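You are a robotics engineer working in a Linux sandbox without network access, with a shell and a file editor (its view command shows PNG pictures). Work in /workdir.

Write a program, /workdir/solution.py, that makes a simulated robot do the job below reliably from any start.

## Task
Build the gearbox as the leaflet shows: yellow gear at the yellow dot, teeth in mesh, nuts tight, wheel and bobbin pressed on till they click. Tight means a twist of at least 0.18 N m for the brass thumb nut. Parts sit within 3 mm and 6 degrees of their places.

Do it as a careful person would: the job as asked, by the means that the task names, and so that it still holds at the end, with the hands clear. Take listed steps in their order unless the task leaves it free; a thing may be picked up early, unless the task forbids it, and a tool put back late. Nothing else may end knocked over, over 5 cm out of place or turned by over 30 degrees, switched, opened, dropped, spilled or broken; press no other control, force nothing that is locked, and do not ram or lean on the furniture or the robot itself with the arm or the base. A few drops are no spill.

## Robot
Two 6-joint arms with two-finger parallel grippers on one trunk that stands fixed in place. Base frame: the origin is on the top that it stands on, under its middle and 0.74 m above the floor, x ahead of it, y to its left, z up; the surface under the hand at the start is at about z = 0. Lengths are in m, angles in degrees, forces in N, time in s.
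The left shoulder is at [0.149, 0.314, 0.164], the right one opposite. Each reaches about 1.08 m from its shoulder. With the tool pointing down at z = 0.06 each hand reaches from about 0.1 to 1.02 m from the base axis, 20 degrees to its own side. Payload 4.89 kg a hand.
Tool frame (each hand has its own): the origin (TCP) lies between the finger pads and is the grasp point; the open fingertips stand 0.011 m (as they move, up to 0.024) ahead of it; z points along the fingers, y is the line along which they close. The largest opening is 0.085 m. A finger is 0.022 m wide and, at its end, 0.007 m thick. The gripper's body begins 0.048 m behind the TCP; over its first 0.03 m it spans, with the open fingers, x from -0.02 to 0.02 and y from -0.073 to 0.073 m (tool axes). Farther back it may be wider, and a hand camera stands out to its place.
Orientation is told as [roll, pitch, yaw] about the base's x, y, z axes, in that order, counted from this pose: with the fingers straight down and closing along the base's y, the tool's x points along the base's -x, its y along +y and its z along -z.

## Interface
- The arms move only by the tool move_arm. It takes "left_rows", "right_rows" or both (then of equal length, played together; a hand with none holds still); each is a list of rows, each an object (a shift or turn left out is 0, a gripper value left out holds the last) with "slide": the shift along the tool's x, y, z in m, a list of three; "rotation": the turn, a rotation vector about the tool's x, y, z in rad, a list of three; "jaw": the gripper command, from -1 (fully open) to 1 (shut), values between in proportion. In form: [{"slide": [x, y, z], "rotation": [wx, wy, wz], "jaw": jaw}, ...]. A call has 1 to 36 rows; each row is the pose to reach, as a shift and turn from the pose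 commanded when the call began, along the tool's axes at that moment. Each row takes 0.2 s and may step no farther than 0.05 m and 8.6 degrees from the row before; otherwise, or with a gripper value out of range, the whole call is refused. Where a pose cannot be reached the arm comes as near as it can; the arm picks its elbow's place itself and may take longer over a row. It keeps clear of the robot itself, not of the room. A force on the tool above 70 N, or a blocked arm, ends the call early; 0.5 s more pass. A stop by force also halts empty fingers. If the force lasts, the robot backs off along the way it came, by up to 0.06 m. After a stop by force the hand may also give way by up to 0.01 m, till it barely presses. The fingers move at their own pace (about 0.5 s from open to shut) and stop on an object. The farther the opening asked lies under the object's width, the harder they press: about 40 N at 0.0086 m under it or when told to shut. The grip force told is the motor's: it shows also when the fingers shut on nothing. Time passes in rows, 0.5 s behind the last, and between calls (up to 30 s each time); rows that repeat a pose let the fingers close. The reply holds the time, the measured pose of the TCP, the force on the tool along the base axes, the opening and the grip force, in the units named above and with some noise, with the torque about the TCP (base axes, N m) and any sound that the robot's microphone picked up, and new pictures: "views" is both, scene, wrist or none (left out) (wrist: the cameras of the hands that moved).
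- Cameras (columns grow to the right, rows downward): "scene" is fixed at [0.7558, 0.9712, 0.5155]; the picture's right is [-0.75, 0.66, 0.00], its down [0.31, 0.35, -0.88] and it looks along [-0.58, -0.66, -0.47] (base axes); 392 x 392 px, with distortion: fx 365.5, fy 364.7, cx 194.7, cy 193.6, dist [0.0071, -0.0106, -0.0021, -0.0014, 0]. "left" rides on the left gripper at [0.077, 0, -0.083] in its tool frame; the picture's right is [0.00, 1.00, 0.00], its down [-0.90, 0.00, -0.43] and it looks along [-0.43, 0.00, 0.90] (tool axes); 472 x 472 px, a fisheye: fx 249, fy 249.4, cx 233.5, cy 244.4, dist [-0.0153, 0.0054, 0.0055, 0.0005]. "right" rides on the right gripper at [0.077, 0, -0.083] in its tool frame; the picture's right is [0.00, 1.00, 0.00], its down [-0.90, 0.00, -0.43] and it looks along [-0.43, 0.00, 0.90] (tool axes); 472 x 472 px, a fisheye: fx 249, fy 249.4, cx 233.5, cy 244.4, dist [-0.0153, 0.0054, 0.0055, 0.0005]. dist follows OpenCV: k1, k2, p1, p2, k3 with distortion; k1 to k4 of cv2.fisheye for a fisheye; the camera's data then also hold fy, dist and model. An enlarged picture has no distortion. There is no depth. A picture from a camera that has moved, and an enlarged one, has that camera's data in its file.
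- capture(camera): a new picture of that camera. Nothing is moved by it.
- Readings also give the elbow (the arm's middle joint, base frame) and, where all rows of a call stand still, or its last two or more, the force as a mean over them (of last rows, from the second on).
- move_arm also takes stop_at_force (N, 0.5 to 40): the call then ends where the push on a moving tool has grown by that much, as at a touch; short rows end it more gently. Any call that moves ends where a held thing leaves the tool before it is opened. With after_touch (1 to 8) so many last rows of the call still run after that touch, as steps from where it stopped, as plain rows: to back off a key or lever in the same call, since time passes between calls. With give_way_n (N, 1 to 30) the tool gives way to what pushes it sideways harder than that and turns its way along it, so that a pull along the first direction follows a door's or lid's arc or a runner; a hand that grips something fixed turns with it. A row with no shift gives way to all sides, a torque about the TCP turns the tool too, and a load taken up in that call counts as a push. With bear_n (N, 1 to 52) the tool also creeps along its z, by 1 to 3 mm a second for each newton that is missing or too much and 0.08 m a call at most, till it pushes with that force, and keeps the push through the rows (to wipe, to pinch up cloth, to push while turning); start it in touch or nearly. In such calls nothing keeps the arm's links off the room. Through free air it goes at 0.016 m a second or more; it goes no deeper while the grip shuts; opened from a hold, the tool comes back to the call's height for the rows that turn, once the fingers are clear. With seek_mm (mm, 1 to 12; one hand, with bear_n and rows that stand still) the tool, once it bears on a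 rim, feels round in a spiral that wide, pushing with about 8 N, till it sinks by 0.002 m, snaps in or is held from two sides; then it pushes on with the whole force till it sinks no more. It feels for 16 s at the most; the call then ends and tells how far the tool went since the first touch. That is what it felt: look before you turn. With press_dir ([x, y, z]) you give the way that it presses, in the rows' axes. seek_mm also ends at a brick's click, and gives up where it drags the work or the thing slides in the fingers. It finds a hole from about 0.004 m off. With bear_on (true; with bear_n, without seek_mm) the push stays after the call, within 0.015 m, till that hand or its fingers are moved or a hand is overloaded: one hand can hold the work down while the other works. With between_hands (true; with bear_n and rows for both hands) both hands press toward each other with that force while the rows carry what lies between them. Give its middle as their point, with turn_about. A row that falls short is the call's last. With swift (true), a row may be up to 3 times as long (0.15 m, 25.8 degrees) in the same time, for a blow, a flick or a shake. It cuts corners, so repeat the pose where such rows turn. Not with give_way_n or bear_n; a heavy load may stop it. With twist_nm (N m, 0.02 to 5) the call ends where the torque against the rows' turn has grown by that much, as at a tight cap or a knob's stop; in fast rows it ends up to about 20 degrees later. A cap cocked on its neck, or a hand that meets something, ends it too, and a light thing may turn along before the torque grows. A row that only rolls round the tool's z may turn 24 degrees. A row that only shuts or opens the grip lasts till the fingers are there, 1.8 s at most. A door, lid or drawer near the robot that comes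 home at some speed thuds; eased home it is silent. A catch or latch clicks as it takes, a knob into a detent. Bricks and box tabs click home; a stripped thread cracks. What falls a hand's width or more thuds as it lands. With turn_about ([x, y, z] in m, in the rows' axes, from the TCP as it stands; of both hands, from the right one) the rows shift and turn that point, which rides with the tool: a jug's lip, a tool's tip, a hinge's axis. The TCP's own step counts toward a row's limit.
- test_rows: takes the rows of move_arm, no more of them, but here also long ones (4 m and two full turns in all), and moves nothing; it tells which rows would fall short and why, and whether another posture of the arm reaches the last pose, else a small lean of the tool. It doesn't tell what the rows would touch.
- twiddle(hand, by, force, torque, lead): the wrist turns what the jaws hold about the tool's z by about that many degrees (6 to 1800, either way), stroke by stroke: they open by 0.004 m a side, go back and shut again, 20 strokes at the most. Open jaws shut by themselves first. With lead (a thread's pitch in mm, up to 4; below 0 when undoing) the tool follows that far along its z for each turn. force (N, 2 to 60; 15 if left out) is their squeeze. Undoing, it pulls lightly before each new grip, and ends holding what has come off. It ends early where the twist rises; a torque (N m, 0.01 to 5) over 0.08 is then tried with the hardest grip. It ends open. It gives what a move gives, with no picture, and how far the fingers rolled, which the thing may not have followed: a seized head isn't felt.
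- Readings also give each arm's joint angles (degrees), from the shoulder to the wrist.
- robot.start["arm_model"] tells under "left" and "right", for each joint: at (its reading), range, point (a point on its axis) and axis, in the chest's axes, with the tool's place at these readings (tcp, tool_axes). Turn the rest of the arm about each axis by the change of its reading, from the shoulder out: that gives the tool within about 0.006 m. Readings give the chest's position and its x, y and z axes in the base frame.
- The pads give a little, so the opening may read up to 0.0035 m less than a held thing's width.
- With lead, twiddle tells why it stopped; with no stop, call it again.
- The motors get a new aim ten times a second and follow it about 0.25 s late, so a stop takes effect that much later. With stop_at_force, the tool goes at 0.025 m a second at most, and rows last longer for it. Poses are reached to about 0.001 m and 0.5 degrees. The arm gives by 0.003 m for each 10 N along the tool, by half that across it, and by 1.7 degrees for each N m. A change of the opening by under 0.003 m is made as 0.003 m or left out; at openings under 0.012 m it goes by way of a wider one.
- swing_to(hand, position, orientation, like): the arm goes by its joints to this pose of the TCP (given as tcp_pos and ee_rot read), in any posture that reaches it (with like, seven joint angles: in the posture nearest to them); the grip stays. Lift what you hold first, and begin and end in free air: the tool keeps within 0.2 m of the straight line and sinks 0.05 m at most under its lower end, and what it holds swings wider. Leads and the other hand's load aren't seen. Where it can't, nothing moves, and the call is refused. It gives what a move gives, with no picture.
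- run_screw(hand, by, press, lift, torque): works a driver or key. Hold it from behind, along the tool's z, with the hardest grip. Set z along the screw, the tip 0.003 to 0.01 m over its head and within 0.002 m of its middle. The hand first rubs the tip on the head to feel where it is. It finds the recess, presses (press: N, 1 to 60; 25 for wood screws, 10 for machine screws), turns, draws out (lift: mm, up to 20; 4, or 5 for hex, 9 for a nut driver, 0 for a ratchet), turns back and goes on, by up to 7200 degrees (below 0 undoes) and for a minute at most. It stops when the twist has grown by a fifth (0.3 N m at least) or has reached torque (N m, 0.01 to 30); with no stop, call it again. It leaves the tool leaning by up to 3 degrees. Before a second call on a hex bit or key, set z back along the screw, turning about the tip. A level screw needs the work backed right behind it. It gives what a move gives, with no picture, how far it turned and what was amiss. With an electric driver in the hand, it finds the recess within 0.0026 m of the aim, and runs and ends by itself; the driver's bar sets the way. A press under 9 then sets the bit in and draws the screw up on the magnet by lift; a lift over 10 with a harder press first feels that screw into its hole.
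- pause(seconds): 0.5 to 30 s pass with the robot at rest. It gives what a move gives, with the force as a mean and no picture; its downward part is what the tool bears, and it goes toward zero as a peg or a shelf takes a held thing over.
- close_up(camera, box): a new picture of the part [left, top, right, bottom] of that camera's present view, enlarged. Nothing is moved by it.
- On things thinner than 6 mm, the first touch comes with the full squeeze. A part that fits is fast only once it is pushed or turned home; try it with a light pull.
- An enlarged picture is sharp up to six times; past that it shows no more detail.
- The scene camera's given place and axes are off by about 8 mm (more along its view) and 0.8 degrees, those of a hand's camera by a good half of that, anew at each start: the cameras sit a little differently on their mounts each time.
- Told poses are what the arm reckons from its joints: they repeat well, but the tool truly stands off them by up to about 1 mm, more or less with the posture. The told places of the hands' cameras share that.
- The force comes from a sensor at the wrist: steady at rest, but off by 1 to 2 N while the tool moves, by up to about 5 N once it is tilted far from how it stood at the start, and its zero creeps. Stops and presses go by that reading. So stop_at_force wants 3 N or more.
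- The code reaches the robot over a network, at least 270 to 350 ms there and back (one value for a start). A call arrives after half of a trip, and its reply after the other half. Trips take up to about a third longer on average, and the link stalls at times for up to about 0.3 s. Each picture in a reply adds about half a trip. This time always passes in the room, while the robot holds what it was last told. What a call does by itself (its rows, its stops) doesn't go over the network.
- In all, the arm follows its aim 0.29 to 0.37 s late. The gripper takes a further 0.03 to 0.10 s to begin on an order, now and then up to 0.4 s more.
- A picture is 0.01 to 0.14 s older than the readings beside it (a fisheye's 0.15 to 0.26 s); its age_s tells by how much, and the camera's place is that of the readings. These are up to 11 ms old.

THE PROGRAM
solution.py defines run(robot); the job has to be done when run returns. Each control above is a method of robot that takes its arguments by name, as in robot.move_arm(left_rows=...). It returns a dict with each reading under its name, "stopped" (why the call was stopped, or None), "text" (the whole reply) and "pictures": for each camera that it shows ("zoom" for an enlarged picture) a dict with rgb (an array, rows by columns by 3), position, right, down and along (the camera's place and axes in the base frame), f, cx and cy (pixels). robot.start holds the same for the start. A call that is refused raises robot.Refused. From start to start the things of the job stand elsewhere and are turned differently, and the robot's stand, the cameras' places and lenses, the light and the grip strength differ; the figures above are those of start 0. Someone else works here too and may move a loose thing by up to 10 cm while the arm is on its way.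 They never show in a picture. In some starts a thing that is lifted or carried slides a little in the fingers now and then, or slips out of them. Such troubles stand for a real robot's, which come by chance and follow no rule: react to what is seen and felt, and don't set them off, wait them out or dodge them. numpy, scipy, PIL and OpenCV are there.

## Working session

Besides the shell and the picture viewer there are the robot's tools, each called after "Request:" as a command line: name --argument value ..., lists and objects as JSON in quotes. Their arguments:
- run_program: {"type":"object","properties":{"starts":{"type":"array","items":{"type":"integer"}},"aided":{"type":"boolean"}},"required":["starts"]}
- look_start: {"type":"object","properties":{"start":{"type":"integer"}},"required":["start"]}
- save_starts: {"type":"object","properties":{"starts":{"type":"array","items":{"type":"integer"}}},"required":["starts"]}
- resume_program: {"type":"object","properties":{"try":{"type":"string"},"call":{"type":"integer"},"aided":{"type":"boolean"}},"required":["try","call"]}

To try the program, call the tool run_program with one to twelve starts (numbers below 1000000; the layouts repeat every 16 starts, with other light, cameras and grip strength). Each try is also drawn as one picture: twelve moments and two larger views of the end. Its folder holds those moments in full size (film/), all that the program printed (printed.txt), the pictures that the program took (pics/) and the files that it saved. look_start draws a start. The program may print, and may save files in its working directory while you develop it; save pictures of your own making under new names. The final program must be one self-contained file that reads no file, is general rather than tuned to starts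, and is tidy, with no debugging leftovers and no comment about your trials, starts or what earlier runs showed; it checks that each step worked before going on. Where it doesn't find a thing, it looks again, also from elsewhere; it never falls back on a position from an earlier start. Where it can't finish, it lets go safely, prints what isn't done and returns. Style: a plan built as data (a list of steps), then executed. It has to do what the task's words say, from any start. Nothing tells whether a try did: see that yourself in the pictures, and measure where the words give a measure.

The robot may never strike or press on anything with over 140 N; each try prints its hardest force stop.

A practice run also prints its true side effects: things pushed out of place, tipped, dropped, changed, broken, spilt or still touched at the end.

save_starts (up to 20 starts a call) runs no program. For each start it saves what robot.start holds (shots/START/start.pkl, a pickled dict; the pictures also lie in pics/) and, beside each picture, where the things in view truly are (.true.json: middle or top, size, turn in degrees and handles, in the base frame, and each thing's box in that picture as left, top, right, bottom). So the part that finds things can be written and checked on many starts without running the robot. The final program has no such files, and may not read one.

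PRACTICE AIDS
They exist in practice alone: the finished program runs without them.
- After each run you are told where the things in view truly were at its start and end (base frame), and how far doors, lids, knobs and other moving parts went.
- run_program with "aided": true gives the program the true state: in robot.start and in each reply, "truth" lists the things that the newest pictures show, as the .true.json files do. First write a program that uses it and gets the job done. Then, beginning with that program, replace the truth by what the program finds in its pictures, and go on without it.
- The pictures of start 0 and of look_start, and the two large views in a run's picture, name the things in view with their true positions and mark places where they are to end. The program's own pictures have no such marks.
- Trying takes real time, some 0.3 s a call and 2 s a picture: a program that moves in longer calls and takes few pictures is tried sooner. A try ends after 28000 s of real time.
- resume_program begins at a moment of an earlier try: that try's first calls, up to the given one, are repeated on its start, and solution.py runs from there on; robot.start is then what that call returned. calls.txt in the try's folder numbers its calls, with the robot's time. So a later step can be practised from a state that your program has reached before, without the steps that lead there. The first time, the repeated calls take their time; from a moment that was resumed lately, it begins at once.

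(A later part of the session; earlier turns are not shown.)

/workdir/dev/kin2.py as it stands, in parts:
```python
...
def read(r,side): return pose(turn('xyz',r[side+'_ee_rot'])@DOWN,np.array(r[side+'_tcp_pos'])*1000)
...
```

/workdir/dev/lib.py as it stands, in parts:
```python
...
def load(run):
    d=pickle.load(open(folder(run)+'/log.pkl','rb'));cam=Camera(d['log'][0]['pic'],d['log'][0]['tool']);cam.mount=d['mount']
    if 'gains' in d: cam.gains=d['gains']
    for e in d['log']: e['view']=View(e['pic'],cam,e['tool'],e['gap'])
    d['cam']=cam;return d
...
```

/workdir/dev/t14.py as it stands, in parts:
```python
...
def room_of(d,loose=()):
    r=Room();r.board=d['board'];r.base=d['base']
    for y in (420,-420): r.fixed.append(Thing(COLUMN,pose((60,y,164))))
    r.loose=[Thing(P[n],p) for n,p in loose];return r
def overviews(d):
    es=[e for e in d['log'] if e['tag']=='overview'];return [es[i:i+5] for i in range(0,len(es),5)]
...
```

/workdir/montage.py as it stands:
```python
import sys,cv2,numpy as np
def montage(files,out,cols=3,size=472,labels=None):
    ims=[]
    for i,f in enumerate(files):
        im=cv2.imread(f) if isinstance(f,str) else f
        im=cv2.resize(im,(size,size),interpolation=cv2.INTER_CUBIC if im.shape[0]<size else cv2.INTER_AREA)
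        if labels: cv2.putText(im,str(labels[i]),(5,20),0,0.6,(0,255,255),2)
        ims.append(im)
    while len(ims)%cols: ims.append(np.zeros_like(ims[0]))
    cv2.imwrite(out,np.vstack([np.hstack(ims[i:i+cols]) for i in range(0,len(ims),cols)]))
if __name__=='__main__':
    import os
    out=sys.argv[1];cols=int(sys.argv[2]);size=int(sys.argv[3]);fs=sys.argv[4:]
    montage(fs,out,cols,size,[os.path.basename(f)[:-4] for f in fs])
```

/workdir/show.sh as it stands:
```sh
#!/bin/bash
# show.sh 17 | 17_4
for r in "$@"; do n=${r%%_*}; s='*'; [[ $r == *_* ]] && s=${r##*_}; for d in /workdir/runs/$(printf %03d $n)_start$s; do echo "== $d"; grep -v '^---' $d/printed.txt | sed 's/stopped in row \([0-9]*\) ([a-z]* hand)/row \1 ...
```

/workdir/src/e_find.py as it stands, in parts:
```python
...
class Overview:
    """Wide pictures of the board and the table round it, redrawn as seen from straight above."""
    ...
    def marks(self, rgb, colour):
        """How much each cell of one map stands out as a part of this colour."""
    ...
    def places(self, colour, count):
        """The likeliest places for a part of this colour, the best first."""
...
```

```bash
cd /workdir && cat src/e_find.py src/f_grip.py
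```

```text
# ------------------------------------------------------------------------------- finding parts

def find_base(view, guess, others):
    """The base's pose in one picture: near the guess, either way round, and as high as it seems from there."""
    guesses = combined(raised(guess, np.arange(-20, 21, 5)), spun([0, 180]), spun(np.arange(-4.5, 4.6, 1.5)))
    fits = [fit_pose([view], BASE, rough.pose, (5, 5, 5, 0.5, 0.5, 2), others, reaches=(3, 2, 1.2, 0.8))
            for rough in search_poses([view], BASE, guesses, level_shifts(32, 1.5), 3, others)[:3]]
    return max(fits, key=lambda fit: fit.support)


class Overview:
    """Wide pictures of the board and the table round it, redrawn as seen from straight above."""

    CELL = 2.0
    # A grey part shows as a patch shorter than so many cells; bright and dark ones count by these weights.
    GREYS = {'white': (18, 1, 0.6), 'black': (30, 0, 1), 'steel': (44, 1, 1)}

    def __init__(self, views, room):
        self.views = views
        self.points = carry(room.board, grid(np.arange(-520, 520, self.CELL), np.arange(-420, 260, self.CELL)))
        ground = room.ground(self.points)
        self.points[..., 2] = ground + 8
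        self.weights = [unit(view.eye - self.points)[..., 2] ** 8 for view in views]
        self.leave_out([thing for thing in room.things() if thing.shape is not BOARD])
        table = np.vstack([view.colours(self.points)[(weight > 0.2) & (ground < BOARD_TOP / 2)]
                           for view, weight in zip(views, self.weights)])
        grey = np.median(unit(table + 1), 0)
        views[0].camera.gains *= grey.mean() / grey
        self.maps = [view.colours(self.points) for view in views]
        self.cluttered = ground > BOARD_TOP + 5

    def leave_out(self, things):
        """Takes from each map what these things hide in it, with a margin."""
        for view, weight in zip(self.views, self.weights):
            seen = view.sees(self.points.reshape(-1, 3), things).reshape(weight.shape)
            weight *= cv2.erode(seen.astype(np.uint8), np.ones((7, 7)))

    def marks(self, rgb, colour):
        """How much each cell of one map stands out as a part of this colour."""
        like = likeness(rgb, colour)
        if colour not in self.GREYS:
            return np.maximum(like - cv2.medianBlur((255 * like).astype(np.uint8), 75) / 255, 0)
        span, if_bright, if_dark = self.GREYS[colour]
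        shade = np.log(cv2.GaussianBlur(rgb[..., 2], (0, 0), 0.7) + 12)
        marks = if_bright * ramp(humps(shade, span), 0.03, 0.2) + if_dark * ramp(humps(-shade, span), 0.1, 0.6)
        return like * marks * np.where(self.cluttered, 0.3, 1)

    def places(self, colour, count):
        """The likeliest places for a part of this colour, the best first."""
        def blurred(image):
            return cv2.GaussianBlur(image.astype(np.float32), (0, 0), 6 / self.CELL)

        salience = (sum(blurred(self.marks(rgb, colour) * weight) for rgb, weight in zip(self.maps, self.weights))
                    / (sum(blurred(weight) for weight in self.weights) + 0.2))
        places = []
        while len(places) < count and salience.max() > 0.04:
            labels = cv2.connectedComponents((salience > 0.5 * salience.max()).astype(np.uint8))[1]
            patch = labels == labels.flat[salience.argmax()]
            places.append(np.average(self.points[patch], 0, salience[patch]))
            salience[cv2.dilate(patch.astype(np.uint8), np.ones((11, 11))) > 0] = 0
        return places


def spins_of(part, pace):
    """The turns about its axis that make a part look different, `pace` mm apart at its rim."""
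    return spun(np.linspace(0, part.period, 1 + int(np.radians(part.period) * part.extent / pace), endpoint=False))


def standing_ways(part):
    """The ways in which a part may stand on an end."""
    return combined(spun([0] if part.even or part is BAR else [0, 180], 'y'), spins_of(part, 2.5))


def lying_ways(part):
    """The ways in which a part may lean or lie."""
    if part is BAR:
        return combined(spins_of(part, 5), np.r_[spun([-6, 6], 'y'), spun([-20, 20], 'x')])
    tilts = np.arange(15, 91 if part.even else 136, 15)
    leans = [combined(spun(np.arange(0, 360, 30 if tilt < 30 else 15)), spun(tilt, 'y')) for tilt in tilts]
    return combined(np.concatenate(leans), spins_of(part, 5))


def resting(part, turns, place):
    """The poses of a part so turned, with its middle over `place` and its lowest point at that height."""
    frames = pose(place) @ turns @ pose(-part.middle)
    return raised(frames, place[..., 2] + 0.4 - lowest(frames, part.vertices))


def colour_share(views, part, frame):
    """How much of the part at this pose has the part's colour in the pictures."""
    inner = np.vstack([0.7 * prism.vertices + 0.3 * prism.box.mean(0) for prism in part.prisms])
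    return float(np.mean([likeness(view.colours(carry(frame, inner)[None]), part.colour) for view in views]))


def best_of(fits, views, part, room):
    """Of the fits that could be true, the one that edges and colour support best."""
    fits = [Fit(fit.pose, fit.support * ramp(colour_share(views, part, fit.pose), 0.05, 0.3)) for fit in fits
            if room.sunk(carry(fit.pose, part.vertices)) < 2]
    return max(fits, key=lambda fit: fit.support, default=Fit(None, 0.0))


def find_standing(views, part, place, room):
    """The best pose of a part that stands on an end on one of the level tops near a place."""
    others = room.things()
    levels = [level for level in room.board[2, 3] + np.array(LEVELS) if abs(level - place[2]) < 17] or [place[2]]
    guesses = np.concatenate([resting(part, standing_ways(part), np.r_[place[:2], level]) for level in levels])
    fits = [fit_pose(views, part, rough.pose, (3, 3, 0.5, 0, 0, 4 if part.period else 0), others)
            for rough in search_poses(views, part, guesses, level_shifts(12, 1.5), 2, others)[:8]]
    return best_of(fits, views, part, room)


def find_anyhow(views, part, place, room):
    """The best pose of a part that stands, leans or lies in any way near a place."""
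    others = room.things()
    heights = np.arange(-min(15, place[2] + 2), 15.1, 2.5)
    shifts = (level_shifts(12, 2)[:, None] + np.outer(heights, UP)).reshape(-1, 3)
    guesses = resting(part, np.r_[standing_ways(part), lying_ways(part)], place)
    fits = [fit_pose(views, part, rough.pose, (3, 3, 3, 8, 8, 4 if part.period else 0), others,
                     rough.pose @ pose(part.middle), (3, 2, 1.4, 1, 0.7))
            for rough in search_poses(views, part, guesses, shifts, 2.2, others)[:10]]
    return best_of(fits, views, part, room)


def identify(views, parts, place, room):
    """Which of the parts lies near a place, and how; and the support for that. Standing is the likelier way."""
    found, best = None, 0.0
    for find, odds in ((find_standing, 1), (find_anyhow, 1.15)):
        for part in parts:
            fit = find(views, part, place, room)
            if fit.support > odds * best:
                found, best = Thing(part, fit.pose), fit.support
        if best > 0.6:
            break
    return found, best

# --------------------------------------------------------------------------------------- grips
# A grip is a pose of the tool in the part's frame.

def opening_for(part):
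    return part.width + 13


def grip_yaws(part):
    return np.arange(0, 360, min(part.period or 15, 180))


def straight_grips(thing):
    """The grips along a part's axis from above, with which it is fitted, and their costs."""
    part = thing.shape
    grips = pose((part.tips + tip_reach(part.width)) * UP) @ facings(grip_yaws(part))
    # Fingers that close level do not have to lift or press the part to centre it.
    return grips, 300 * np.abs((thing.pose @ grips)[:, 2, 1])


def ways_down(part, loads):
    """For each pose of a part in the tool's frame and each pitch of the tool: what it costs to
    put the part down so, and how far above the table it has to be let go."""
    tools, hand = facings(0, PITCHES), hand_balls(part.width)
    part_low = np.column_stack([lowest(tool @ loads, part.vertices) for tool in tools])
    fall = np.maximum(part_low - lowest(tools, hand[:, :3], hand[:, 3]) + 1.2, 0)
    lean = np.column_stack([tilt_of(tool @ loads) for tool in tools])
    if part.even:
        lean = np.minimum(lean, 180 - lean)
    cost = np.select([lean < part.rights + 3] + [np.abs(lean - rest) < 4 for rest in part.rests],
                     [lean] + [rest ** 2 / 12 for rest in part.rests], 1500 + 5 * lean)
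    return np.where(fall < 6, cost + 25 * fall + PITCHES ** 2 / 60, np.inf), fall


def slanted_grips(thing):
    """The grips at any slant to a part's axis, and their costs with what has to follow them."""
    part, frame = thing
    _, low, high = part.band
    yaws = grip_yaws(part)
    if 6 < tilt_of(frame) < 174:
        yaws = heading(np.cross(UP, frame[:3, 2]) @ frame[:3, :3]) + np.array([90, -90])
    tip = tip_reach(part.width)
    slants = facings(yaws, np.arange(-180, 180, 5))
    slants = slants[tilt_of(frame @ slants) > 115]
    offsets = pose([(x, 0, depth - tip) for x in (-6, -3, 0, 3, 6) for depth in (0, 1.5, 3, 5, 7, 10)])
    heights = np.linspace(low, high, 3 if high - low < 20 else 5)[1:-1]
    grips = combined(pose(np.outer(heights, UP)), slants, offsets)
    x, _, z = np.moveaxis(carry_each(inverse(grips), np.outer(np.arange(low + 0.25, high, 0.5), UP)), -1, 0)
    hold = ((np.abs(x) < PAD_HALF_WIDTH - 0.5) & (z < tip - 0.5) & (z > tip - PAD_LENGTH)).sum(1) / 2
    hand = hand_balls(part.width)
    useful = (hold > 3.5) & (lowest(frame @ grips, hand[:, :3], hand[:, 3]) > lowest(frame, part.vertices))
    grips, hold = grips[useful], hold[useful]
    slant = 180 - tilt_of(grips)
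    restaging = 100 + ways_down(part, inverse(grips))[0].min(1)
    return grips, np.where(slant < part.slant, slant ** 2 / 30, restaging) + 900 / hold
```

```bash
cd /workdir && sed -n 1,250p src/g_job.py
```

```text
# ------------------------------------------------------------------------------------- the job

class Job:
    HOVER = 12  # how far over its mouth a held part is measured
    CLEAR = 122  # a height above all of the gearbox
    TRIES = 8

    def __init__(self, robot):
        self.room = Room()
        self.arms = [Arm(robot, side, self.room) for side in ('left', 'right')]
        self.last_seen = None
        self.done = []

    # Finding things

    def find_kit(self):
        views = [arm.first_view for arm in self.arms]
        board = find_board(views)
        for place, arm in itertools.product([(450, 350, 0), (600, 250, 0), (350, 600, 0)], self.arms):
            if board.support > 0.42:
                break
            arm.look_from(np.multiply(place, [1, arm.outward, 1]), 500)
            views.append(arm.wide_view())
            board = find_board(views)
        if board.support < 0.35:
            raise Trouble('the kit board was not found')
        self.room.board = board.pose
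        self.room.base = board.pose @ pose((*BASE_ON_BOARD, PLATE_TOP))
        self.arm, idle = sorted(self.arms, key=lambda arm: length(arm.foot - self.room.base[:3, 3]))
        idle.park()

    def measure_base(self, turned):
        """Looks at the base from all round, which gives both its pose and that of the camera on its mount."""
        guess, others, views, fits = self.room.base, self.room.fitted_things(), [], []
        for x, yaw, pitch, distance in ((-70, 0, 0, 200), (70, 0, 0, 200), (0, 0, 25, 300), (0, 90, 0, 250),
                                        (70, 180, 0, 200), (-70, 180, 0, 200), (0, 180, 25, 220)):
            with contextlib.suppress(Trouble):
                self.arm.look_from(carry(guess, (x, 0, 0)), distance, heading(guess[:3, 0]) + yaw + turned, pitch)
                view = self.arm.close_view(carry(guess, (x / 2, 0, 0)), 150)
                fit = find_base(view, guess, others)
                if fit.support > 0.27:
                    views.append(view)
                    fits.append(fit)
        alike = [[k for k, other in enumerate(fits) if apart(other.pose, fit.pose)[1] < 5] for fit in fits]
        chosen = max(alike, key=len, default=[])
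        if len(chosen) < 3:
            return Fit(guess, 0.0)
        return calibrate([views[k] for k in chosen], [fits[k].pose for k in chosen], others)

    def follow_base(self):
        """Measures anew where the base stands, since work on it can push the board along."""
        base, views = self.room.base, []
        for x, yaw in ((-70, 0), (70, 180)):
            self.arm.look_from(carry(base, (x, 0, 0)), 220, heading(base[:3, 0]) + yaw)
            views.append(self.arm.close_view(carry(base, (x / 2, 0, 0)), 150))
        others = self.room.fitted_things() + ([self.arm.held] if self.arm.load else [])
        rough = search_poses(views, BASE, base @ spun(np.arange(-6, 6.1, 1.5)), level_shifts(24, 1.5), 3, others)[0]
        fits = [fit_pose(views, BASE, guess, (3, 3, 0, 0, 0, 1), others) for guess in (base, rough.pose)]
        fit = max(fits, key=lambda fit: fit.support)
        if fit.support > 0.3:
            self.room.shift_board(fit.pose @ inverse(base))

    def inspect(self, place, parts):
        """Looks closely at a place from two sides, or more if in doubt, and notes which of the parts lies there."""
        place = np.array([*place[:2], self.room.ground(place)])
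        radius = max(part.extent for part in parts) + 20
        middle = place + min(max(part.height for part in parts) / 2, 20) * UP
        views, found, best = [], None, 0.0
        while len(views) < 2 or (len(views) < 4 and 0.38 < best < 0.52):
            self.arm.look_from(middle, max(190, 1.8 * radius), unlike=views)
            views.append(self.arm.close_view(middle, radius))
            if len(views) > 1:
                thing, support = identify(views[-2:], parts, place, self.room)
                if support > best:
                    found, best = thing, support
        found = [found] if best > 0.45 else []
        self.room.loose += found
        return found

    def stock(self, part):
        return [thing for thing in self.room.loose if thing.shape is part]

    def missing(self, part):
        """How many parts of a kind are still needed and not known to lie anywhere."""
        return sum(step.part is part and step not in self.room.fitted for step in PLAN) - len(self.stock(part))

    def overview(self, y, yaw):
        views = []
        for x in (-330, -165, 0, 165, 330):
            with contextlib.suppress(Trouble):
                self.arm.look_from(carry(self.room.board, (x, y, 0)), 300, heading(self.room.board[:3, 0]) + yaw, 25)
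            views.append(self.arm.wide_view())
        return Overview(views, self.room)

    def take_stock(self, y, yaw, spare):
        """Looks over the table from along the line y of the board, then closely at what may be missing parts."""
        overview = self.overview(y, yaw)
        for colour in ('teal', 'red', 'blue', 'green', 'yellow', 'steel', 'black', 'white'):
            parts = [part for part in PARTS if part.colour == colour and self.missing(part) > 0]
            places = overview.places(colour, sum(map(self.missing, parts)) + spare) if parts else []
            if AXLE in parts:
                places = list(carry(self.room.board, RACK_HOLES))[:self.missing(AXLE)] + places
            for place in places:
                wanted = [part for part in parts if self.missing(part) > 0]
                if wanted and all(length((middle_of(thing) - place)[:2]) > 14 for thing in self.room.loose):
                    with contextlib.suppress(Trouble):
                        overview.leave_out(self.inspect(place, wanted))

    def search(self, parts):
        """Takes stock from one side after another, till none of these parts is missing."""
        for y, yaw, spare in ((20, 90, 1), (-120, 0, 3), (-40, 180, 6)):
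            if any(self.missing(part) > 0 for part in parts):
                self.take_stock(y, yaw, spare)

    # Handling parts

    def weigh_grips(self, thing, grips, gap, yielding):
        """What it costs the arm to take a thing by each of these grips, and the poses from which it would begin."""
        arm, part, tools = self.arm, thing.shape, thing.pose @ grips
        depth = tip_reach(part.width) - lowest(inverse(grips), part.vertices)
        hovers = tools @ pose(np.outer(-depth - 18, UP))
        free = np.min([arm.clearance(tools, part.width + 5, yielding=yielding),
                       arm.clearance(tools, gap, yielding=yielding),
                       arm.clearance((tools + hovers) / 2, gap, yielding=yielding),
                       arm.clearance(hovers, gap) - 4], 0)
        return np.where(free > 0.8, 30 / np.maximum(free, 0.8) + arm.effort(hovers) / 2, np.inf), hovers

    def choose_grips(self, thing):
        """The grips of a thing that the hand can take, their costs, the poses from which they begin, and the
        opening. Where it lies in a crowd, the fingers open less and may ease its neighbours aside."""
        part = thing.shape
        neighbours = [other for other in self.room.loose if other is not thing]
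        manners = (opening_for(part), []), (part.width + 6, []), (part.width + 6, neighbours)
        for (gap, yielding), kind in itertools.product(manners, (straight_grips, slanted_grips)):
            grips, merits = kind(thing)
            merits = merits + (180 - tilt_of(thing.pose @ grips)) ** 2 / 60
            order = np.argsort(merits)[:min(np.isfinite(merits).sum(), 12000)]
            for batch in (order[first:first + 2000] for first in range(0, len(order), 2000)):
                costs, hovers = self.weigh_grips(thing, grips[batch], gap, yielding)
                costs += merits[batch]
                if costs.min() < (250 if kind is straight_grips else np.inf):
                    return grips[batch], costs, hovers, gap
        raise Trouble(f'the {part.name} lies where the hand cannot take it')

    def pick(self, thing):
        arm, part = self.arm, thing.shape
        self.last_seen = middle_of(thing)
        try:
            grips, costs, hovers, gap = self.choose_grips(thing)
            choice = arm.travel(hovers, costs, gap)
        finally:
            self.room.forget(thing)
        view, others = arm.close_view(middle_of(thing), part.extent + 12), self.room.things()
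        rough = search_poses([view], part, [thing.pose], level_shifts(12, 1), 1.5, others)[0].pose
        fit = fit_pose([view], part, rough, (1, 1, 0, 0, 0, 0), others, pose(middle_of(thing)))
        if fit.support < 0.35 or apart(fit.pose, thing.pose)[0] > 3.5:
            raise Trouble(f'the {part.name} is no longer where it was seen')
        goal = fit.pose @ grips[choice]
        arm.feel(goal, 6)
        if apart(arm.tool, goal)[0] > 2.5:
            arm.shunned.append(hovers[choice])
            arm.move(hovers[choice])
            raise Trouble(f'the fingers met something on their way to the {part.name}')
        arm.set_gap(0)
        if not arm.fits(part):
            raise Trouble(f'the fingers did not close on the {part.name}')
        arm.load = Thing(part, inverse(arm.tool) @ fit.pose)
        arm.weigh()
        arm.move(raised(arm.aim, 20), 10)

    def spare_places(self, part):
        """Bare spots on the table beside the board, each with a yaw at which the hand can tilt both ways there."""
        spots = carry(self.room.board, grid(np.arange(-440, 441, 40), np.arange(-240, 41, 40)).reshape(-1, 3))
        spots = spots[self.room.clearance(spots[:, None] + 200 * UP, 0) > 100]
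        probes = spots[:, None] + 8 * UP + np.r_[[0 * UP], (part.extent + 35) * compass(np.arange(0, 360, 20))]
        places = combined(pose(spots[self.room.clearance(probes, 0) > 7]), spun(np.arange(0, 360, 30)))
        tilted = combined(raised(places, 40), facings(0, (-45, 0, 45)))
        return places[(self.arm.clearance(tilted, opening_for(part), laden=False) > 0).reshape(-1, 3).all(1)]

    def set_down(self):
        """Puts the held part on a bare spot, as near to upright as the grip allows, and looks how it lies."""
        arm, part = self.arm, self.arm.load.shape
        costs, falls = (column[0] for column in ways_down(part, arm.load.pose[None]))
        ways = [way for way in np.argsort(costs)[:4] if np.isfinite(costs[way])]
        places = self.spare_places(part)
        if not ways or not len(places):
            raise Trouble(f'the {part.name} cannot be put down')
        costs, falls = np.tile(costs[ways], len(places)), np.tile(falls[ways], len(places))
        spots = np.repeat(places[:, :3, 3], len(ways), 0)
        turns = pose(rotation=combined(places, facings(0, PITCHES[ways]), arm.load.pose)[:, :3, :3])
        goals = resting(part, turns, spots + np.outer(falls, UP)) @ inverse(arm.load.pose)
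        hovers = raised(goals, 25)
        free = np.minimum(arm.clearance(goals, opening_for(part), laden=False), arm.clearance(hovers) - 14)
        costs = (4 * costs + arm.effort(hovers) + length(spots - self.room.base[:3, 3]) / 2
                 + 200 * (length(spots - self.last_seen) < 50))
        choice = arm.travel(hovers, np.where(free > 0.3, costs, np.inf))
        self.measure_load()
        height = lowest(arm.held.pose, part.vertices) - 0.4 - spots[choice, 2]
        arm.feel(raised(arm.aim, (falls[choice] or -2) - height), 4)
        self.last_seen = middle_of(arm.held)
        arm.load = None
        arm.set_gap(opening_for(part))
        arm.move(raised(backed(arm.aim, part.height), 12), 12)
        self.inspect(self.last_seen, [part])

    def measure_load(self):
        """Finds how the part sits in the fingers. That it has slid or swung takes the better support to believe."""
        arm, (part, held) = self.arm, self.arm.held
        views, others = [arm.close_view(middle_of(arm.held), part.extent + 15)], self.room.things()
        axes, spin = arm.tool[:3, :3], 2 if part.period else 0
        pivot = pose(carry(held, (part.tips + 4) * UP), axes)
        swings = pivot @ spun(np.arange(-42, 43, 3), 'y') @ inverse(pivot) @ held
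        slides = grid(np.arange(-10, 11), np.arange(-5, 18)).reshape(-1, 3)[:, [0, 2, 1]] @ axes.T
        swung = [rough.pose for rough in search_poses(views, part, swings, slides, 1.3, others)[:5]]
        slid = [*raised(held, np.arange(-15, 5, 1.5)), search_poses(views, part, [held], slides, 1.3, others)[0].pose]
        fit = Fit(held, 0.0)
        for guesses, slack, odds in (([held], (0.7, 1, 0.3, 0.4, 0.7), 1), (slid, (1, 1, 1.5, 0.4, 0.7), 1.12),
                                     (swung, (2, 1, 3, 0.4, 4), 1.25)):
            other = max((fit_pose(views, part, guess, (*slack, spin), others, pivot, (1.6, 1.1, 0.8, 0.6))
                         for guess in guesses), key=lambda fit: fit.support)
            before, after = (views[0].project(carry(frame, part.vertices)) for frame in (fit.pose, other.pose))
            moved = length(after - before).max() / views[0].scale(pivot[:3, 3])
            if other.support > odds * fit.support and (moved > 1.2 or not fit.support):
                fit = other
        if fit.support > 0.3:
            arm.load = Thing(part, inverse(arm.tool) @ fit.pose)
        return fit.support > 0.3

    # Fitting parts

    def place_of(self, step, height, spin=0):
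        return self.room.base @ pose((step.x, 0, height)) @ spun(spin)

    def on_gearbox(self, frame):
        return inverse(self.room.base) @ frame

    def approaches(self, step):
        """The spins with which the held part can be fitted, the tool's poses above its place, and their costs.
        Gears go on with a tooth toward +x, so that they mesh."""
        arm, part = self.arm, step.part
        across = heading(inverse(arm.load.pose)[:3, 1])
        spins = np.arange(0, 360, part.period) if part.period else np.arange(0, 360, 15) - across
        tools = self.place_of(step, step.mouth + self.HOVER, spins) @ inverse(arm.load.pose)
        seated = raised(tools, step.rest - step.mouth - self.HOVER)
        costs = arm.effort(tools) + 400 * np.abs(self.on_gearbox(tools)[:, 0, 1])
        free = np.minimum(arm.clearance(seated, opening_for(part), laden=False), arm.clearance(tools))
        return spins, tools, np.where((free > 0.5) & (180 - tilt_of(arm.load.pose) < part.slant + 3), costs, np.inf)
```

```bash
cd /workdir && sed -n 251,480p src/g_job.py; cat dev/debug.py dev/lib.py dev/sub.py
```

```text
    def bring(self, step):
        """Fetches the part, grips it anew till it can be fitted, and lines it up over its place."""
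        arm, part = self.arm, step.part
        for _ in range(6):
            if not arm.load:
                self.search([part])
                if not self.stock(part):
                    raise Trouble(f'no {part.name} is to be seen')
                self.pick(min(self.stock(part), key=lambda thing: length(middle_of(thing) - arm.tool[:3, 3])))
            spins, tools, costs = self.approaches(step)
            if costs.min() < np.inf:
                choice = arm.travel(tools, costs)
                self.last_seen = middle_of(arm.held)
                if self.measure_load() and self.approaches(step)[2].min() < np.inf:
                    goal = self.place_of(step, step.mouth + 3, spins[choice]) @ inverse(arm.load.pose)
                    arm.move(goal, 8)
                    return
            self.set_down()
        raise Trouble(f'no good grip on the {part.name} was found')

    def sight(self, step, views):
        """The best fit of the step's part anywhere on the axis of its place."""
        part, others = step.part, self.room.things(step)
        heights = np.outer(np.arange(-3, step.mouth + 4 - step.seat), UP)
        spins = np.eye(4)[None] if part is BAR else spins_of(part, 1.5)
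        rough = search_poses(views, part, self.place_of(step, step.seat) @ spins, heights, 1.5, others)[0].pose
        fit = fit_pose(views, part, rough, (0.4, 0.4, 2, 0.3, 0.3, 2 if part.period else 0), others)
        return Fit(fit.pose, fit.support * ramp(colour_share(views, part, fit.pose), 0.05, 0.3))

    def lower(self, step):
        """Lets the held part slide down to its rest, and eases it on where it catches; tells whether it caught."""
        arm, part, worked = self.arm, step.part, False
        low, high = step.seat - 4.5, step.rest + min(4.5, 0.4 * (step.mouth - step.rest))
        for attempt in range(5):
            if not arm.feel(raised(arm.aim, step.rest - 8 - self.on_gearbox(arm.held.pose)[2, 3]), 8):
                raise Trouble(f'the {part.name} came to no rest')
            height = self.on_gearbox(arm.held.pose)[2, 3]
            if not low < height < high:
                fit = self.sight(step, [arm.close_view(middle_of(arm.held), part.extent + 20)])
                height = self.on_gearbox(fit.pose)[2, 3] if fit.support > 0.5 else height
            if low < height < high:
                return attempt > 0
            if part in (RED, YELLOW) and step.rest < height < step.rest + 15:
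                axis = pose(arm.held.pose[:3, 3])
                arm.move(raised(arm.aim, 2))
                arm.move(axis @ spun(0.3 * part.period) @ inverse(axis) @ arm.aim)
            elif worked or height < step.rest or not arm.work_in():
                break
            else:
                worked = True
        raise Trouble(f'the {part.name} does not go on')

    def release(self, step):
        arm = self.arm
        arm.load = None
        arm.set_gap(opening_for(step.part))
        arm.rise(self.CLEAR)

    def review(self, step):
        """Looks at the step's place, notes what is there, and gives the part's height; None if it is not there."""
        arm, part = self.arm, step.part
        middle = carry(self.place_of(step, step.rest), part.middle)
        self.room.loose = [thing for thing in self.room.loose
                           if thing.shape is not part or length((middle_of(thing) - middle)[:2]) > 8]
        self.room.fitted[step] = pose((step.x, 0, step.rest))
        views = []
        for _ in range(3):
            if views or length((arm.tool[:3, 3] - middle)[:2]) > 20:
                arm.look_from(middle, max(190, 2 * part.extent), unlike=views)
            views.append(arm.close_view(middle, part.extent + 25))
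            fit = self.sight(step, views[-2:])
            height = self.on_gearbox(fit.pose)[2, 3]
            if fit.support > 0.4 and step.seat - 3 < height < step.rest + 3:
                spin = heading(self.on_gearbox(fit.pose)[:3, 0])
                self.room.fitted[step] = self.on_gearbox(self.place_of(step, max(height, step.seat), spin))
                return height
        del self.room.fitted[step]
        if fit.support > 0.45:
            self.room.loose.append(Thing(part, fit.pose))
        return None

    def on_axis(self, step, height):
        """The tool, turned as it is now, pointing down at a height on the axis of the step's place."""
        return self.place_of(step, height) @ facings(heading(-self.on_gearbox(self.arm.tool)[:3, 0]))[0]

    def straight_over(self, step, height, gap):
        """Brings the fingertips, pointing down, to a height on the axis of the step's place."""
        arm = self.arm
        arm.rise(self.CLEAR)
        arm.set_gap(gap)
        tools = self.place_of(step, height + tip_reach(gap)) @ facings(np.arange(0, 360, 15))
        arm.travel(tools, np.where(arm.clearance(tools) > 0.5, arm.effort(tools), np.inf))

    def tighten(self, step):
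        """Runs the nut down its stud and makes sure that it stands the twist asked for."""
        arm = self.arm
        self.straight_over(step, step.rest + NUT.height + 10, opening_for(NUT))
        for _ in range(6):
            arm.move(self.on_axis(step, step.seat + 6 + tip_reach(NUT.width)), 8)
            reply = arm.call('twiddle', hand=arm.side, by=1260, force=15, torque=1.6 * TIGHT, lead=1.0)
            arm.aim = arm.tool
            if reply['stopped'] and self.stands_twist():
                break
        else:
            raise Trouble('the nut does not get tight')
        arm.rise(self.CLEAR)
        self.follow_base()
        height = self.review(step)
        if height is None or height > step.seat + 3:
            raise Trouble('the nut is not down on the bar')

    def stands_twist(self):
        """Whether the nut between the fingers stays put under more than the twist asked for."""
        arm = self.arm
        arm.set_gap(0)
        start = arm.tool
        held = arm.fits(NUT) and arm.play(arm.aim @ spun(np.arange(0.5, 12, 0.5)), twist_nm=1.3 * TIGHT)['stopped']
        turned = apart(arm.tool, start)[1]
        arm.set_gap(opening_for(NUT))
        return bool(held) and turned < 8

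    def press_home(self, step):
        """Presses on the part's top with the shut fingers, harder each time, till it clicks."""
        arm = self.arm
        if not arm.clicks:
            self.straight_over(step, step.rest + step.part.height + 10, 0)
            for force in (16, 28, 40):
                if not arm.clicks:
                    arm.feel(self.on_axis(step, step.seat + step.part.height + 6), force, 1.5)
            if not arm.clicks:
                arm.play(np.array([arm.aim] * 10), bear_n=50)
            arm.rise(self.CLEAR)
            arm.set_gap(opening_for(step.part))
        if not arm.clicks:
            raise Trouble(f'the {step.part.name} did not click')
        if self.review(step) is None:
            raise Trouble(f'the {step.part.name} is not in its place')

    # Carrying out the plan

    def recover(self, step, regrip):
        """Gets the hand clear after trouble, and finds out what has become of the base and the step's part."""
        arm = self.arm
        arm.aim = arm.tool
        off_place = length((np.array([self.last_seen, arm.tool[:3, 3]]) - self.place_of(step, 0)[:3, 3])[:, :2])
        if not arm.load:
            arm.set_gap(max(arm.gap + 10, 40))
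        arm.rise(self.CLEAR)
        if off_place.min() < 30:
            self.follow_base()
            if not arm.load:
                self.review(step)
        if arm.load and regrip:
            self.set_down()
        elif not arm.load and self.missing(step.part) > 0:
            self.inspect(self.last_seen, [step.part])

    def carry_out(self, step):
        self.arm.clicks, self.last_seen = 0, self.place_of(step, 0)[:3, 3]
        for attempt in range(self.TRIES):
            try:
                if attempt:
                    self.recover(step, regrip=attempt % 2 == 0)
                if step not in self.room.fitted:
                    if self.arm.clicks and step.finish == 'press_home':
                        raise Trouble(f'the {step.part.name} clicked but is not seen in its place')
                    self.bring(step)
                    caught = self.lower(step)
                    self.release(step)
                    if caught:
                        self.follow_base()
                    if self.review(step) is None:
                        raise Trouble(f'the {step.part.name} is not in its place')
                if step.finish:
                    getattr(self, step.finish)(step)
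                self.done.append(step)
                return
            except Trouble as trouble:
                print(f'{step.label}: {trouble}')
        raise Trouble(f'gave up after {self.TRIES} tries')

    def prepare(self):
        self.find_kit()
        for turned in (0, 30, -30):
            base = self.measure_base(turned)
            if base.support > 0.28:
                break
        else:
            raise Trouble('the base was not found')
        end_for_end = spun(180 * (apart(base.pose, self.room.base)[1] > 90))
        self.room.base = base.pose
        self.room.board = base.pose @ end_for_end @ pose(-np.array([*BASE_ON_BOARD, PLATE_TOP]))
        self.search(PARTS)

    def leave(self):
        """Lets go of whatever is held, without dropping it, and takes the hand away."""
        arm = self.arm
        for action in (self.set_down, self.let_go):
            if arm.load:
                with contextlib.suppress(Trouble):
                    arm.rise(self.CLEAR)
                    action()
        with contextlib.suppress(Trouble):
            if not arm.load:
                arm.set_gap(arm.gap + 13)
            arm.rise(self.CLEAR)
            arm.park()

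    def let_go(self):
        self.arm.feel(raised(self.arm.aim, -self.arm.aim[2, 3]), 5)
        self.arm.load = None


def run(robot):
    job = Job(robot)
    try:
        job.prepare()
        for step in PLAN:
            job.carry_out(step)
    except Trouble as trouble:
        print(f'Stopped: {trouble}')
    finally:
        job.leave()
    undone = [step.label for step in PLAN if step not in job.done]
    print('Not done: ' + ', '.join(undone) if undone else 'The gearbox is built.')

# ===== development only =====
import pickle, time, traceback, sys
np.set_printoptions(suppress=True, linewidth=200, precision=1)
LOG = []; CALLS = [0]; TAG = ['']; SUP = []; SNAPS = {}; JOB = []; STATE = None; SHOW = [False]
def note(*a): print(f'  [{CALLS[0]}]', *a)
def wrap_(owner, name):
    def deco(f):
        old = getattr(owner, name); setattr(owner, name, lambda *a, **k: f(old, *a, **k))
    return deco
def six(T): return np.r_[T[:3, 3], Rotation.from_matrix(T[:3, :3]).as_rotvec(degrees=True)]
@wrap_(Arm, 'call')
def _(old, self, control, **a):
    CALLS[0] += 1; r = old(self, control, **a)
    for k, p in (r.get('pictures') or {}).items():
        LOG.append(dict(n=CALLS[0], pic=p, tool=self.tool, gap=self.gap, side=self.side, load=self.load and (self.load.shape.name, self.load.pose), tag=TAG[0],
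                        loose=[(t.shape.name, t.pose) for t in self.room.loose], fitted={PLAN.index(s): p for s, p in self.room.fitted.items()}))
    if control == 'twiddle' or r.get('heard') or {'twist_nm', 'bear_n'} & set(a) or (r['stopped'] and 'stop_at_force' not in a) or a.get('stop_at_force', 0) > 12:
        note(control, {k: v for k, v in a.items() if 'rows' not in k and k not in ('hand', 'press_dir', 'lead', 'force')}, {k: r[k] for k in r if 'left' not in k and 'right' not in k and 'chest' not in k and 'head' not in k and k not in ('time', 'text', 'pictures', 'arm_model')},
             'gap', round(self.gap, 1), 'tool', carry(inverse(self.room.base), self.tool[:3, 3]) if self.room.base is not None else '')
    return r
def save(job):
    pickle.dump(dict(log=LOG, gains=job.arm.camera.gains, base=job.room.base, board=job.room.board, mount=job.arm.camera.mount, side=job.arm.side), open('log.pkl', 'wb'))
_rec = best_of
def best_of(*a):
    f = _rec(*a); SUP.append(round(float(f.support), 2)); return f
@wrap_(Job, 'inspect')
def _(old, self, place, parts):
    TAG[0] = ('inspect', place, [p.name for p in parts]); SUP.clear(); r = old(self, place, parts)
    note('inspect', np.round(place[:2]), parts[0].name, '->', *[f'{x.shape.name} {middle_of(x)} tilt {tilt_of(x.pose):.0f}' for x in r], SUP); return r
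@wrap_(Job, 'overview')
def _(old, self, *a):
    TAG[0] = 'overview'; note('overview', a); return old(self, *a)
@wrap_(Job, 'measure_base')
def _(old, self, t):
    TAG[0] = 'base'; f = old(self, t); note('base', six(f.pose), 'mount', six(self.arm.camera.mount), round(f.support, 2)); return f
@wrap_(Job, 'pick')
def _(old, self, thing):
    TAG[0] = 'pick'; old(self, thing); L = self.arm.load.pose
    note(f'picked {thing.shape.name} slant {180 - tilt_of(L):.0f} tool {180 - tilt_of(self.arm.tool):.0f} middle {carry(L, thing.shape.middle)} gap {self.arm.gap:.1f}')
_fit = fit_pose
def fit_pose(*a, **k):
    f = _fit(*a, **k); FITS.append(round(f.support, 2)); return f
FITS = []
@wrap_(Job, 'measure_load')
def _(old, self):
    TAG[0] = 'load'; b = self.arm.load.pose; FITS.clear(); r = old(self); L = self.arm.load.pose
    note(f'in hand: tool {180 - tilt_of(self.arm.tool):.0f} lean {tilt_of(self.arm.held.pose):.0f} shift {L[:3, 3] - b[:3, 3]} turn {six(L @ inverse(b))[3:]} {[FITS[0], max(FITS[1:-5]), max(FITS[-5:])]}'); return r
@wrap_(Job, 'sight')
def _(old, self, step, views):
    f = old(self, step, views); T = self.on_gearbox(f.pose)
    note(f'sight {T[:3, 3] - [step.x, 0, step.seat]} spin {heading(T[:3, 0]):.0f} support {f.support:.2f}'); return f
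@wrap_(Job, 'review')
def _(old, self, step):
    TAG[0] = ('review', PLAN.index(step)); return old(self, step)
@wrap_(Job, 'lower')
def _(old, self, step):
    TAG[0] = ('lower', PLAN.index(step)); r = old(self, step); note(f'lowered {self.on_gearbox(self.arm.held.pose)[:3, 3] - [step.x, 0, step.rest]}'); return r
@wrap_(Job, 'follow_base')
def _(old, self):
    TAG[0] = 'follow'; b = self.room.base; FITS.clear(); old(self); note('base moved', six(inverse(b) @ self.room.base)[[0, 1, 5]], FITS)
@wrap_(Arm, 'weigh')
def _(old, self):
    old(self)
    if abs(self.tare - self.upward_force) > 1.5: note('weight', round(self.tare - self.upward_force, 1))
@wrap_(Job, 'set_down')
def _(old, self):
    note('set down'); old(self)
@wrap_(Job, 'carry_out')
def _(old, job, step):
    if step in job.done: return
    r = job.room; print(f'{step.label} (snap {CALLS[0]}, t {job.arm.reading["time"]:.0f})')
    SNAPS[CALLS[0]] = dict(side=job.arm.side, base=r.base.tolist(), board=r.board.tolist(), mount=job.arm.camera.mount.tolist(), gains=job.arm.camera.gains.tolist(),
        loose=[(t.shape.name, t.pose.tolist()) for t in r.loose], fitted={PLAN.index(s): p.tolist() for s, p in r.fitted.items()}, calls=CALLS[0])
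    pickle.dump(SNAPS, open('snaps.pkl', 'wb')); old(job, step)
@wrap_(Job, '__init__')
def _(old, job, robot):
    JOB.append(job)
    if not STATE: return old(job, robot)
    class Stand:
        def __getattr__(s, k): return getattr(robot, k)
    t = Stand(); t.start = dict(robot.start); t.start['pictures'] = {side: robot.capture(camera=side)['pictures'][side] for side in ('left', 'right')}
    old(job, t); s = STATE; P = {x.name: x for x in PARTS}; r = job.room
    job.arm = [a for a in job.arms if a.side == s['side']][0]; r.base = np.array(s['base']); r.board = np.array(s['board'])
    job.arm.camera.mount = np.array(s['mount']); job.arm.camera.gains = np.array(s['gains'], np.float32); CALLS[0] = s['calls'] + 2
    r.loose = [Thing(P[n], np.array(p)) for n, p in s['loose']]; r.fitted = {PLAN[i]: np.array(p) for i, p in s['fitted'].items()}
    job.done = list(r.fitted); job.prepare = lambda: None
_run = run
def run(robot):
    try: _run(robot)
    except Exception: traceback.print_exc(file=sys.stdout)
    save(JOB[0]); print('-' * 2600)
import sys,time,pickle,json,glob
exec(''.join(open(f).read() for f in sorted(glob.glob('/workdir/src/*.py'))))
from montage import montage
np.set_printoptions(suppress=True,linewidth=200,precision=2)
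P={s.part.name:s.part for s in PLAN}
def six(T): return np.r_[T[:3, 3], Rotation.from_matrix(T[:3, :3]).as_rotvec(degrees=True)]
def folder(run):
    n,_,s=str(run).partition('_');return glob.glob(f'/workdir/runs/{int(n):03d}_start{s or "*"}')[0]
def load(run):
    d=pickle.load(open(folder(run)+'/log.pkl','rb'));cam=Camera(d['log'][0]['pic'],d['log'][0]['tool']);cam.mount=d['mount']
    if 'gains' in d: cam.gains=d['gains']
    for e in d['log']: e['view']=View(e['pic'],cam,e['tool'],e['gap'])
    d['cam']=cam;return d
def bgr(view): return np.ascontiguousarray(view.rgb[:,:,::-1].astype('u1'))
def draw(view,shape,T,others=(),im=None,col=(255,0,255)):
    im=bgr(view) if im is None else im
    P,uv,n=view.edges(shape,T,others)
    for (u,v),(a,b) in zip(uv,n): cv2.line(im,(int((u-b*1.2)*16),int((v+a*1.2)*16)),(int((u+b*1.2)*16),int((v-a*1.2)*16)),col,1,cv2.LINE_AA,4)
    return im
def sub(f,a,b):
    f='/workdir/src/'+[x for x in __import__('os').listdir('/workdir/src') if x.startswith(f+'_')][0]
    s=open(f).read();assert s.count(a)==1,(f,a,s.count(a));open(f,'w').write(s.replace(a,b))
def method(f,name,new):
    """replace a whole def (method or function)"""
    import re
    f='/workdir/src/'+[x for x in __import__('os').listdir('/workdir/src') if x.startswith(f+'_')][0]
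    s=open(f).read();m=re.search(r'^( *)def '+name+r'\(.*?(?=\n+(?:\1(?:def |@|# |class )|[^ \n])|\n*\Z)',s,re.S|re.M);assert m,name
    open(f,'w').write(s[:m.start()]+new.strip('\n')+s[m.end():])
```

```bash
cd /workdir && rm -f pics/a.png && ./show.sh 22_76 | head -60 | cut -c1-200; cat > dev/t32.py <<'E'
exec(open('dev/t14.py').read().split("if __name__")[0])
rows=[]
for run in sys.argv[2:]:
    d=load(run);es=overviews(d)[0]
    room=room_of(d);d['cam'].gains[:]=1
    o=Overview([e['view'] for e in es],room);print(d['cam'].gains)
    bl=lambda i:cv2.GaussianBlur(i.astype('f4'),(0,0),3)
    W=sum(o.weights)+1e-3
    best=np.argmax(o.weights,0)
    avg=np.take_along_axis(np.array(o.maps),best[None,...,None],0)[0]*(W>0.01)[...,None]
    s=sum(bl(o.marks(r,sys.argv[1])*w) for r,w in zip(o.maps,o.weights))/(sum(bl(w) for w in o.weights)+.2)
    print(run,[np.round(p[:2]) for p in o.places(sys.argv[1],6)])
    rows.append(np.hstack([np.clip(avg,0,255)[::-1,:,::-1].astype('u1'),cv2.cvtColor(np.clip(s*500,0,255).astype('u1')[::-1],cv2.COLOR_GRAY2BGR)]))
    del d,o
cv2.imwrite('pics/a.png',np.vstack(rows))
E
python3 dev/t32.py yellow 22_76 21_62 21_61
```

```text
== /workdir/runs/022_start76
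 [15] base [ 267.9 -282.7 30.1 0. 0. -44.8] mount [ 74.4 -0.4 -82.6 -20.1 -20.7 88.3]
 [15] overview (20, 90)
 [29] inspect [ 344. -208.] teal bridge bar -> teal bridge bar [ 342.1 -208.3 29.8] tilt 0 [0.78]
 [33] inspect [ 507. -516.] large red gear -> large red gear [ 510.4 -518. 30.4] tilt 14 [0.26, 0.65]
 [37] inspect [ 462. -350.] blue double gear -> blue double gear [ 462.2 -349.3 27.5] tilt 0 [0.67]
 [45] inspect [ 541. -396.] green bobbin -> green bobbin [ 540.1 -398.8 28.8] tilt 0 [0.46, 0.47, 0.0, 0.0, 0.01, 0.0]
 [49] inspect [ 108. -168.] small yellow gear -> brass thumb nut [ 100.4 -170.6 21.8] tilt 0 [0.0, 0.81]
 [53] inspect [ 355. -261.] small yellow gear -> [0.04, 0.07, 0.07, 0.2]
 [57] inspect [ 379. -456.] small yellow gear -> brass thumb nut [ 380.2 -456.1 22.2] tilt 0 [0.0, 0.77]
 [61] inspect [ 126. -123.] small yellow gear -> [0.1, 0.18]
 [65] inspect [147. -15.] steel axle -> steel axle [147.6 -14.6 48.6] tilt 0 [0.77]
 [69] inspect [179. -46.] steel axle -> steel axle [179.7 -46.6 48.6] tilt 0 [0.79]
 [73] inspect [210. -78.] steel axle -> steel axle [211.7 -78. 48.5] tilt 0 [0.63]
 [78] inspect [106. -77.] black hand wheel -> black hand wheel [105.6 -78.4 23.2] tilt 0 [0.74]
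 [82] inspect [ 56. -128.] white spacer -> white spacer [ 57.1 -126.6 20.8] tilt 0 [0.88]
 [86] inspect [ 370. -512.] white spacer -> white spacer [ 367.4 -514.1 6.2] tilt 0 [0.93]
 [86] overview (-120, 0)
 [100] inspect [ 416. -501.] small yellow gear -> [0.09, 0.0]
 [104] inspect [ 206. -132.] small yellow gear -> [0.1, 0.17]
 [108] inspect [ 358. -285.] small yellow gear -> [0.06, 0.11]
 [108] overview (-40, 180)
 [123] inspect [ 157. -239.] small yellow gear -> [0.11, 0.0]
 [127] inspect [ 400. -302.] small yellow gear -> [0.06, 0.09]
 [131] inspect [ 224. -116.] small yellow gear -> [0.06, 0.06]
 [135] inspect [ 439. -496.] small yellow gear -> [0.08, 0.26]
 [139] inspect [ 136. -114.] small yellow gear -> [0.0, 0.26]
 [143] inspect [ 550. -421.] small yellow gear -> [0.03, 0.14]
 [147] inspect [ 365. -453.] small yellow gear -> [0.0, 0.0]
axle at the yellow dot (snap 147, t 513)
 [153] picked steel axle slant 0 tool 0 middle [ 0.4 0.2 32.2] gap 10.1
 [155] in hand: tool 0 lean 0 shift [ 0.1 0. -0.1] turn [-0.1 0.2 -0. ] [0.63, 0.61, 0.59]
 [157] lowered [0.7 0.4 0.1]
 [160] sight [0.1 0.3 0.4] spin -0 support 0.62
middle axle (snap 160, t 556)
 [166] picked steel axle slant 0 tool 0 middle [ 0.5 -0.5 32.6] gap 10.1
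 [168] in hand: tool 0 lean 0 shift [-0.2 0.5 0.1] turn [ 0.1 -0. 0. ] [0.71, 0.71, 0.55]
 [170] lowered [-0.4 0.1 0.4]
 [173] sight [ 0.1 0.1 -0.1] spin -0 support 0.72
far axle (snap 173, t 580)
 [179] picked steel axle slant 0 tool 0 middle [-1. 0.6 31.9] gap 10.1
 [181] in hand: tool 0 lean 0 shift [-0. -0.5 -0.1] turn [ 0.2 -0. 0. ] [0.73, 0.73, 0.66]
 [183] lowered [ 0.4 -0.1 0.4]
 [186] sight [ 0.1 -0.4 0.5] spin -0 support 0.75
spacer on the far axle (snap 186, t 604)
 [192] picked white spacer slant 0 tool 0 middle [ 0.2 0.5 20.5] gap 17.5
 [194] in hand: tool 0 lean 1 shift [-0.6 -0.2 0.2] turn [-0.1 -0.6 0. ] [0.73, 0.74, 0.75]
 [196] lowered [ 0.1 0.7 -0.4]
 [199] sight [-0.2 0.5 -0.3] spin 0 support 0.89
blue gear on the middle axle (snap 199, t 633)
 [205] picked blue double gear slant 0 tool 0 middle [ 1. 0.4 22.9] gap 33.5
blue gear on the middle axle: the blue double gear slipped out of the fingers
 [211] inspect [ 462. -349.] blue double gear -> blue double gear [ 463.1 -349.2 27. ] tilt 0 [0.65]
 [217] picked blue double gear slant 0 tool 0 middle [ 0.2 0. 22.5] gap 33.5
 [219] in hand: tool 0 lean 1 shift [-0. 0.1 -0.3] turn [ 0.1 -0.8 0. ] [0.64, 0.64, 0.64]
 [221] lowered [0.5 0.3 0. ]
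 [224] sight [-0.4 0.1 0.9] spin -0 support 0.66
red gear in mesh on the far axle (snap 224, t 681)
 [230] picked large red gear slant 0 tool 15 middle [-0. -0.7 25.7] gap 17.2
 [232] in hand: tool 0 lean 0 shift [ 0.3 0.8 -0.2] turn [ 0. -0.1 -0. ] [0.65, 0.66, 0.45]
[1.05 1.   0.96]
22_76 [array([ 108., -169.]), array([ 351., -259.]), array([ 378., -455.]), array([ 125., -124.]), array([ 506., -445.]), array([263., -96.])]
[0.93 1.   1.09]
21_62 [array([ 164., -136.]), array([267., -94.]), array([ 501., -324.]), array([ 338., -423.]), array([  97., -156.]), array([ 507., -439.])]
[0.98 0.99 1.03]
21_61 [array([427., 399.]), array([456., 494.]), array([ 37., 211.]), array([380., 462.]), array([421., 526.]), array([377., 426.])]
```

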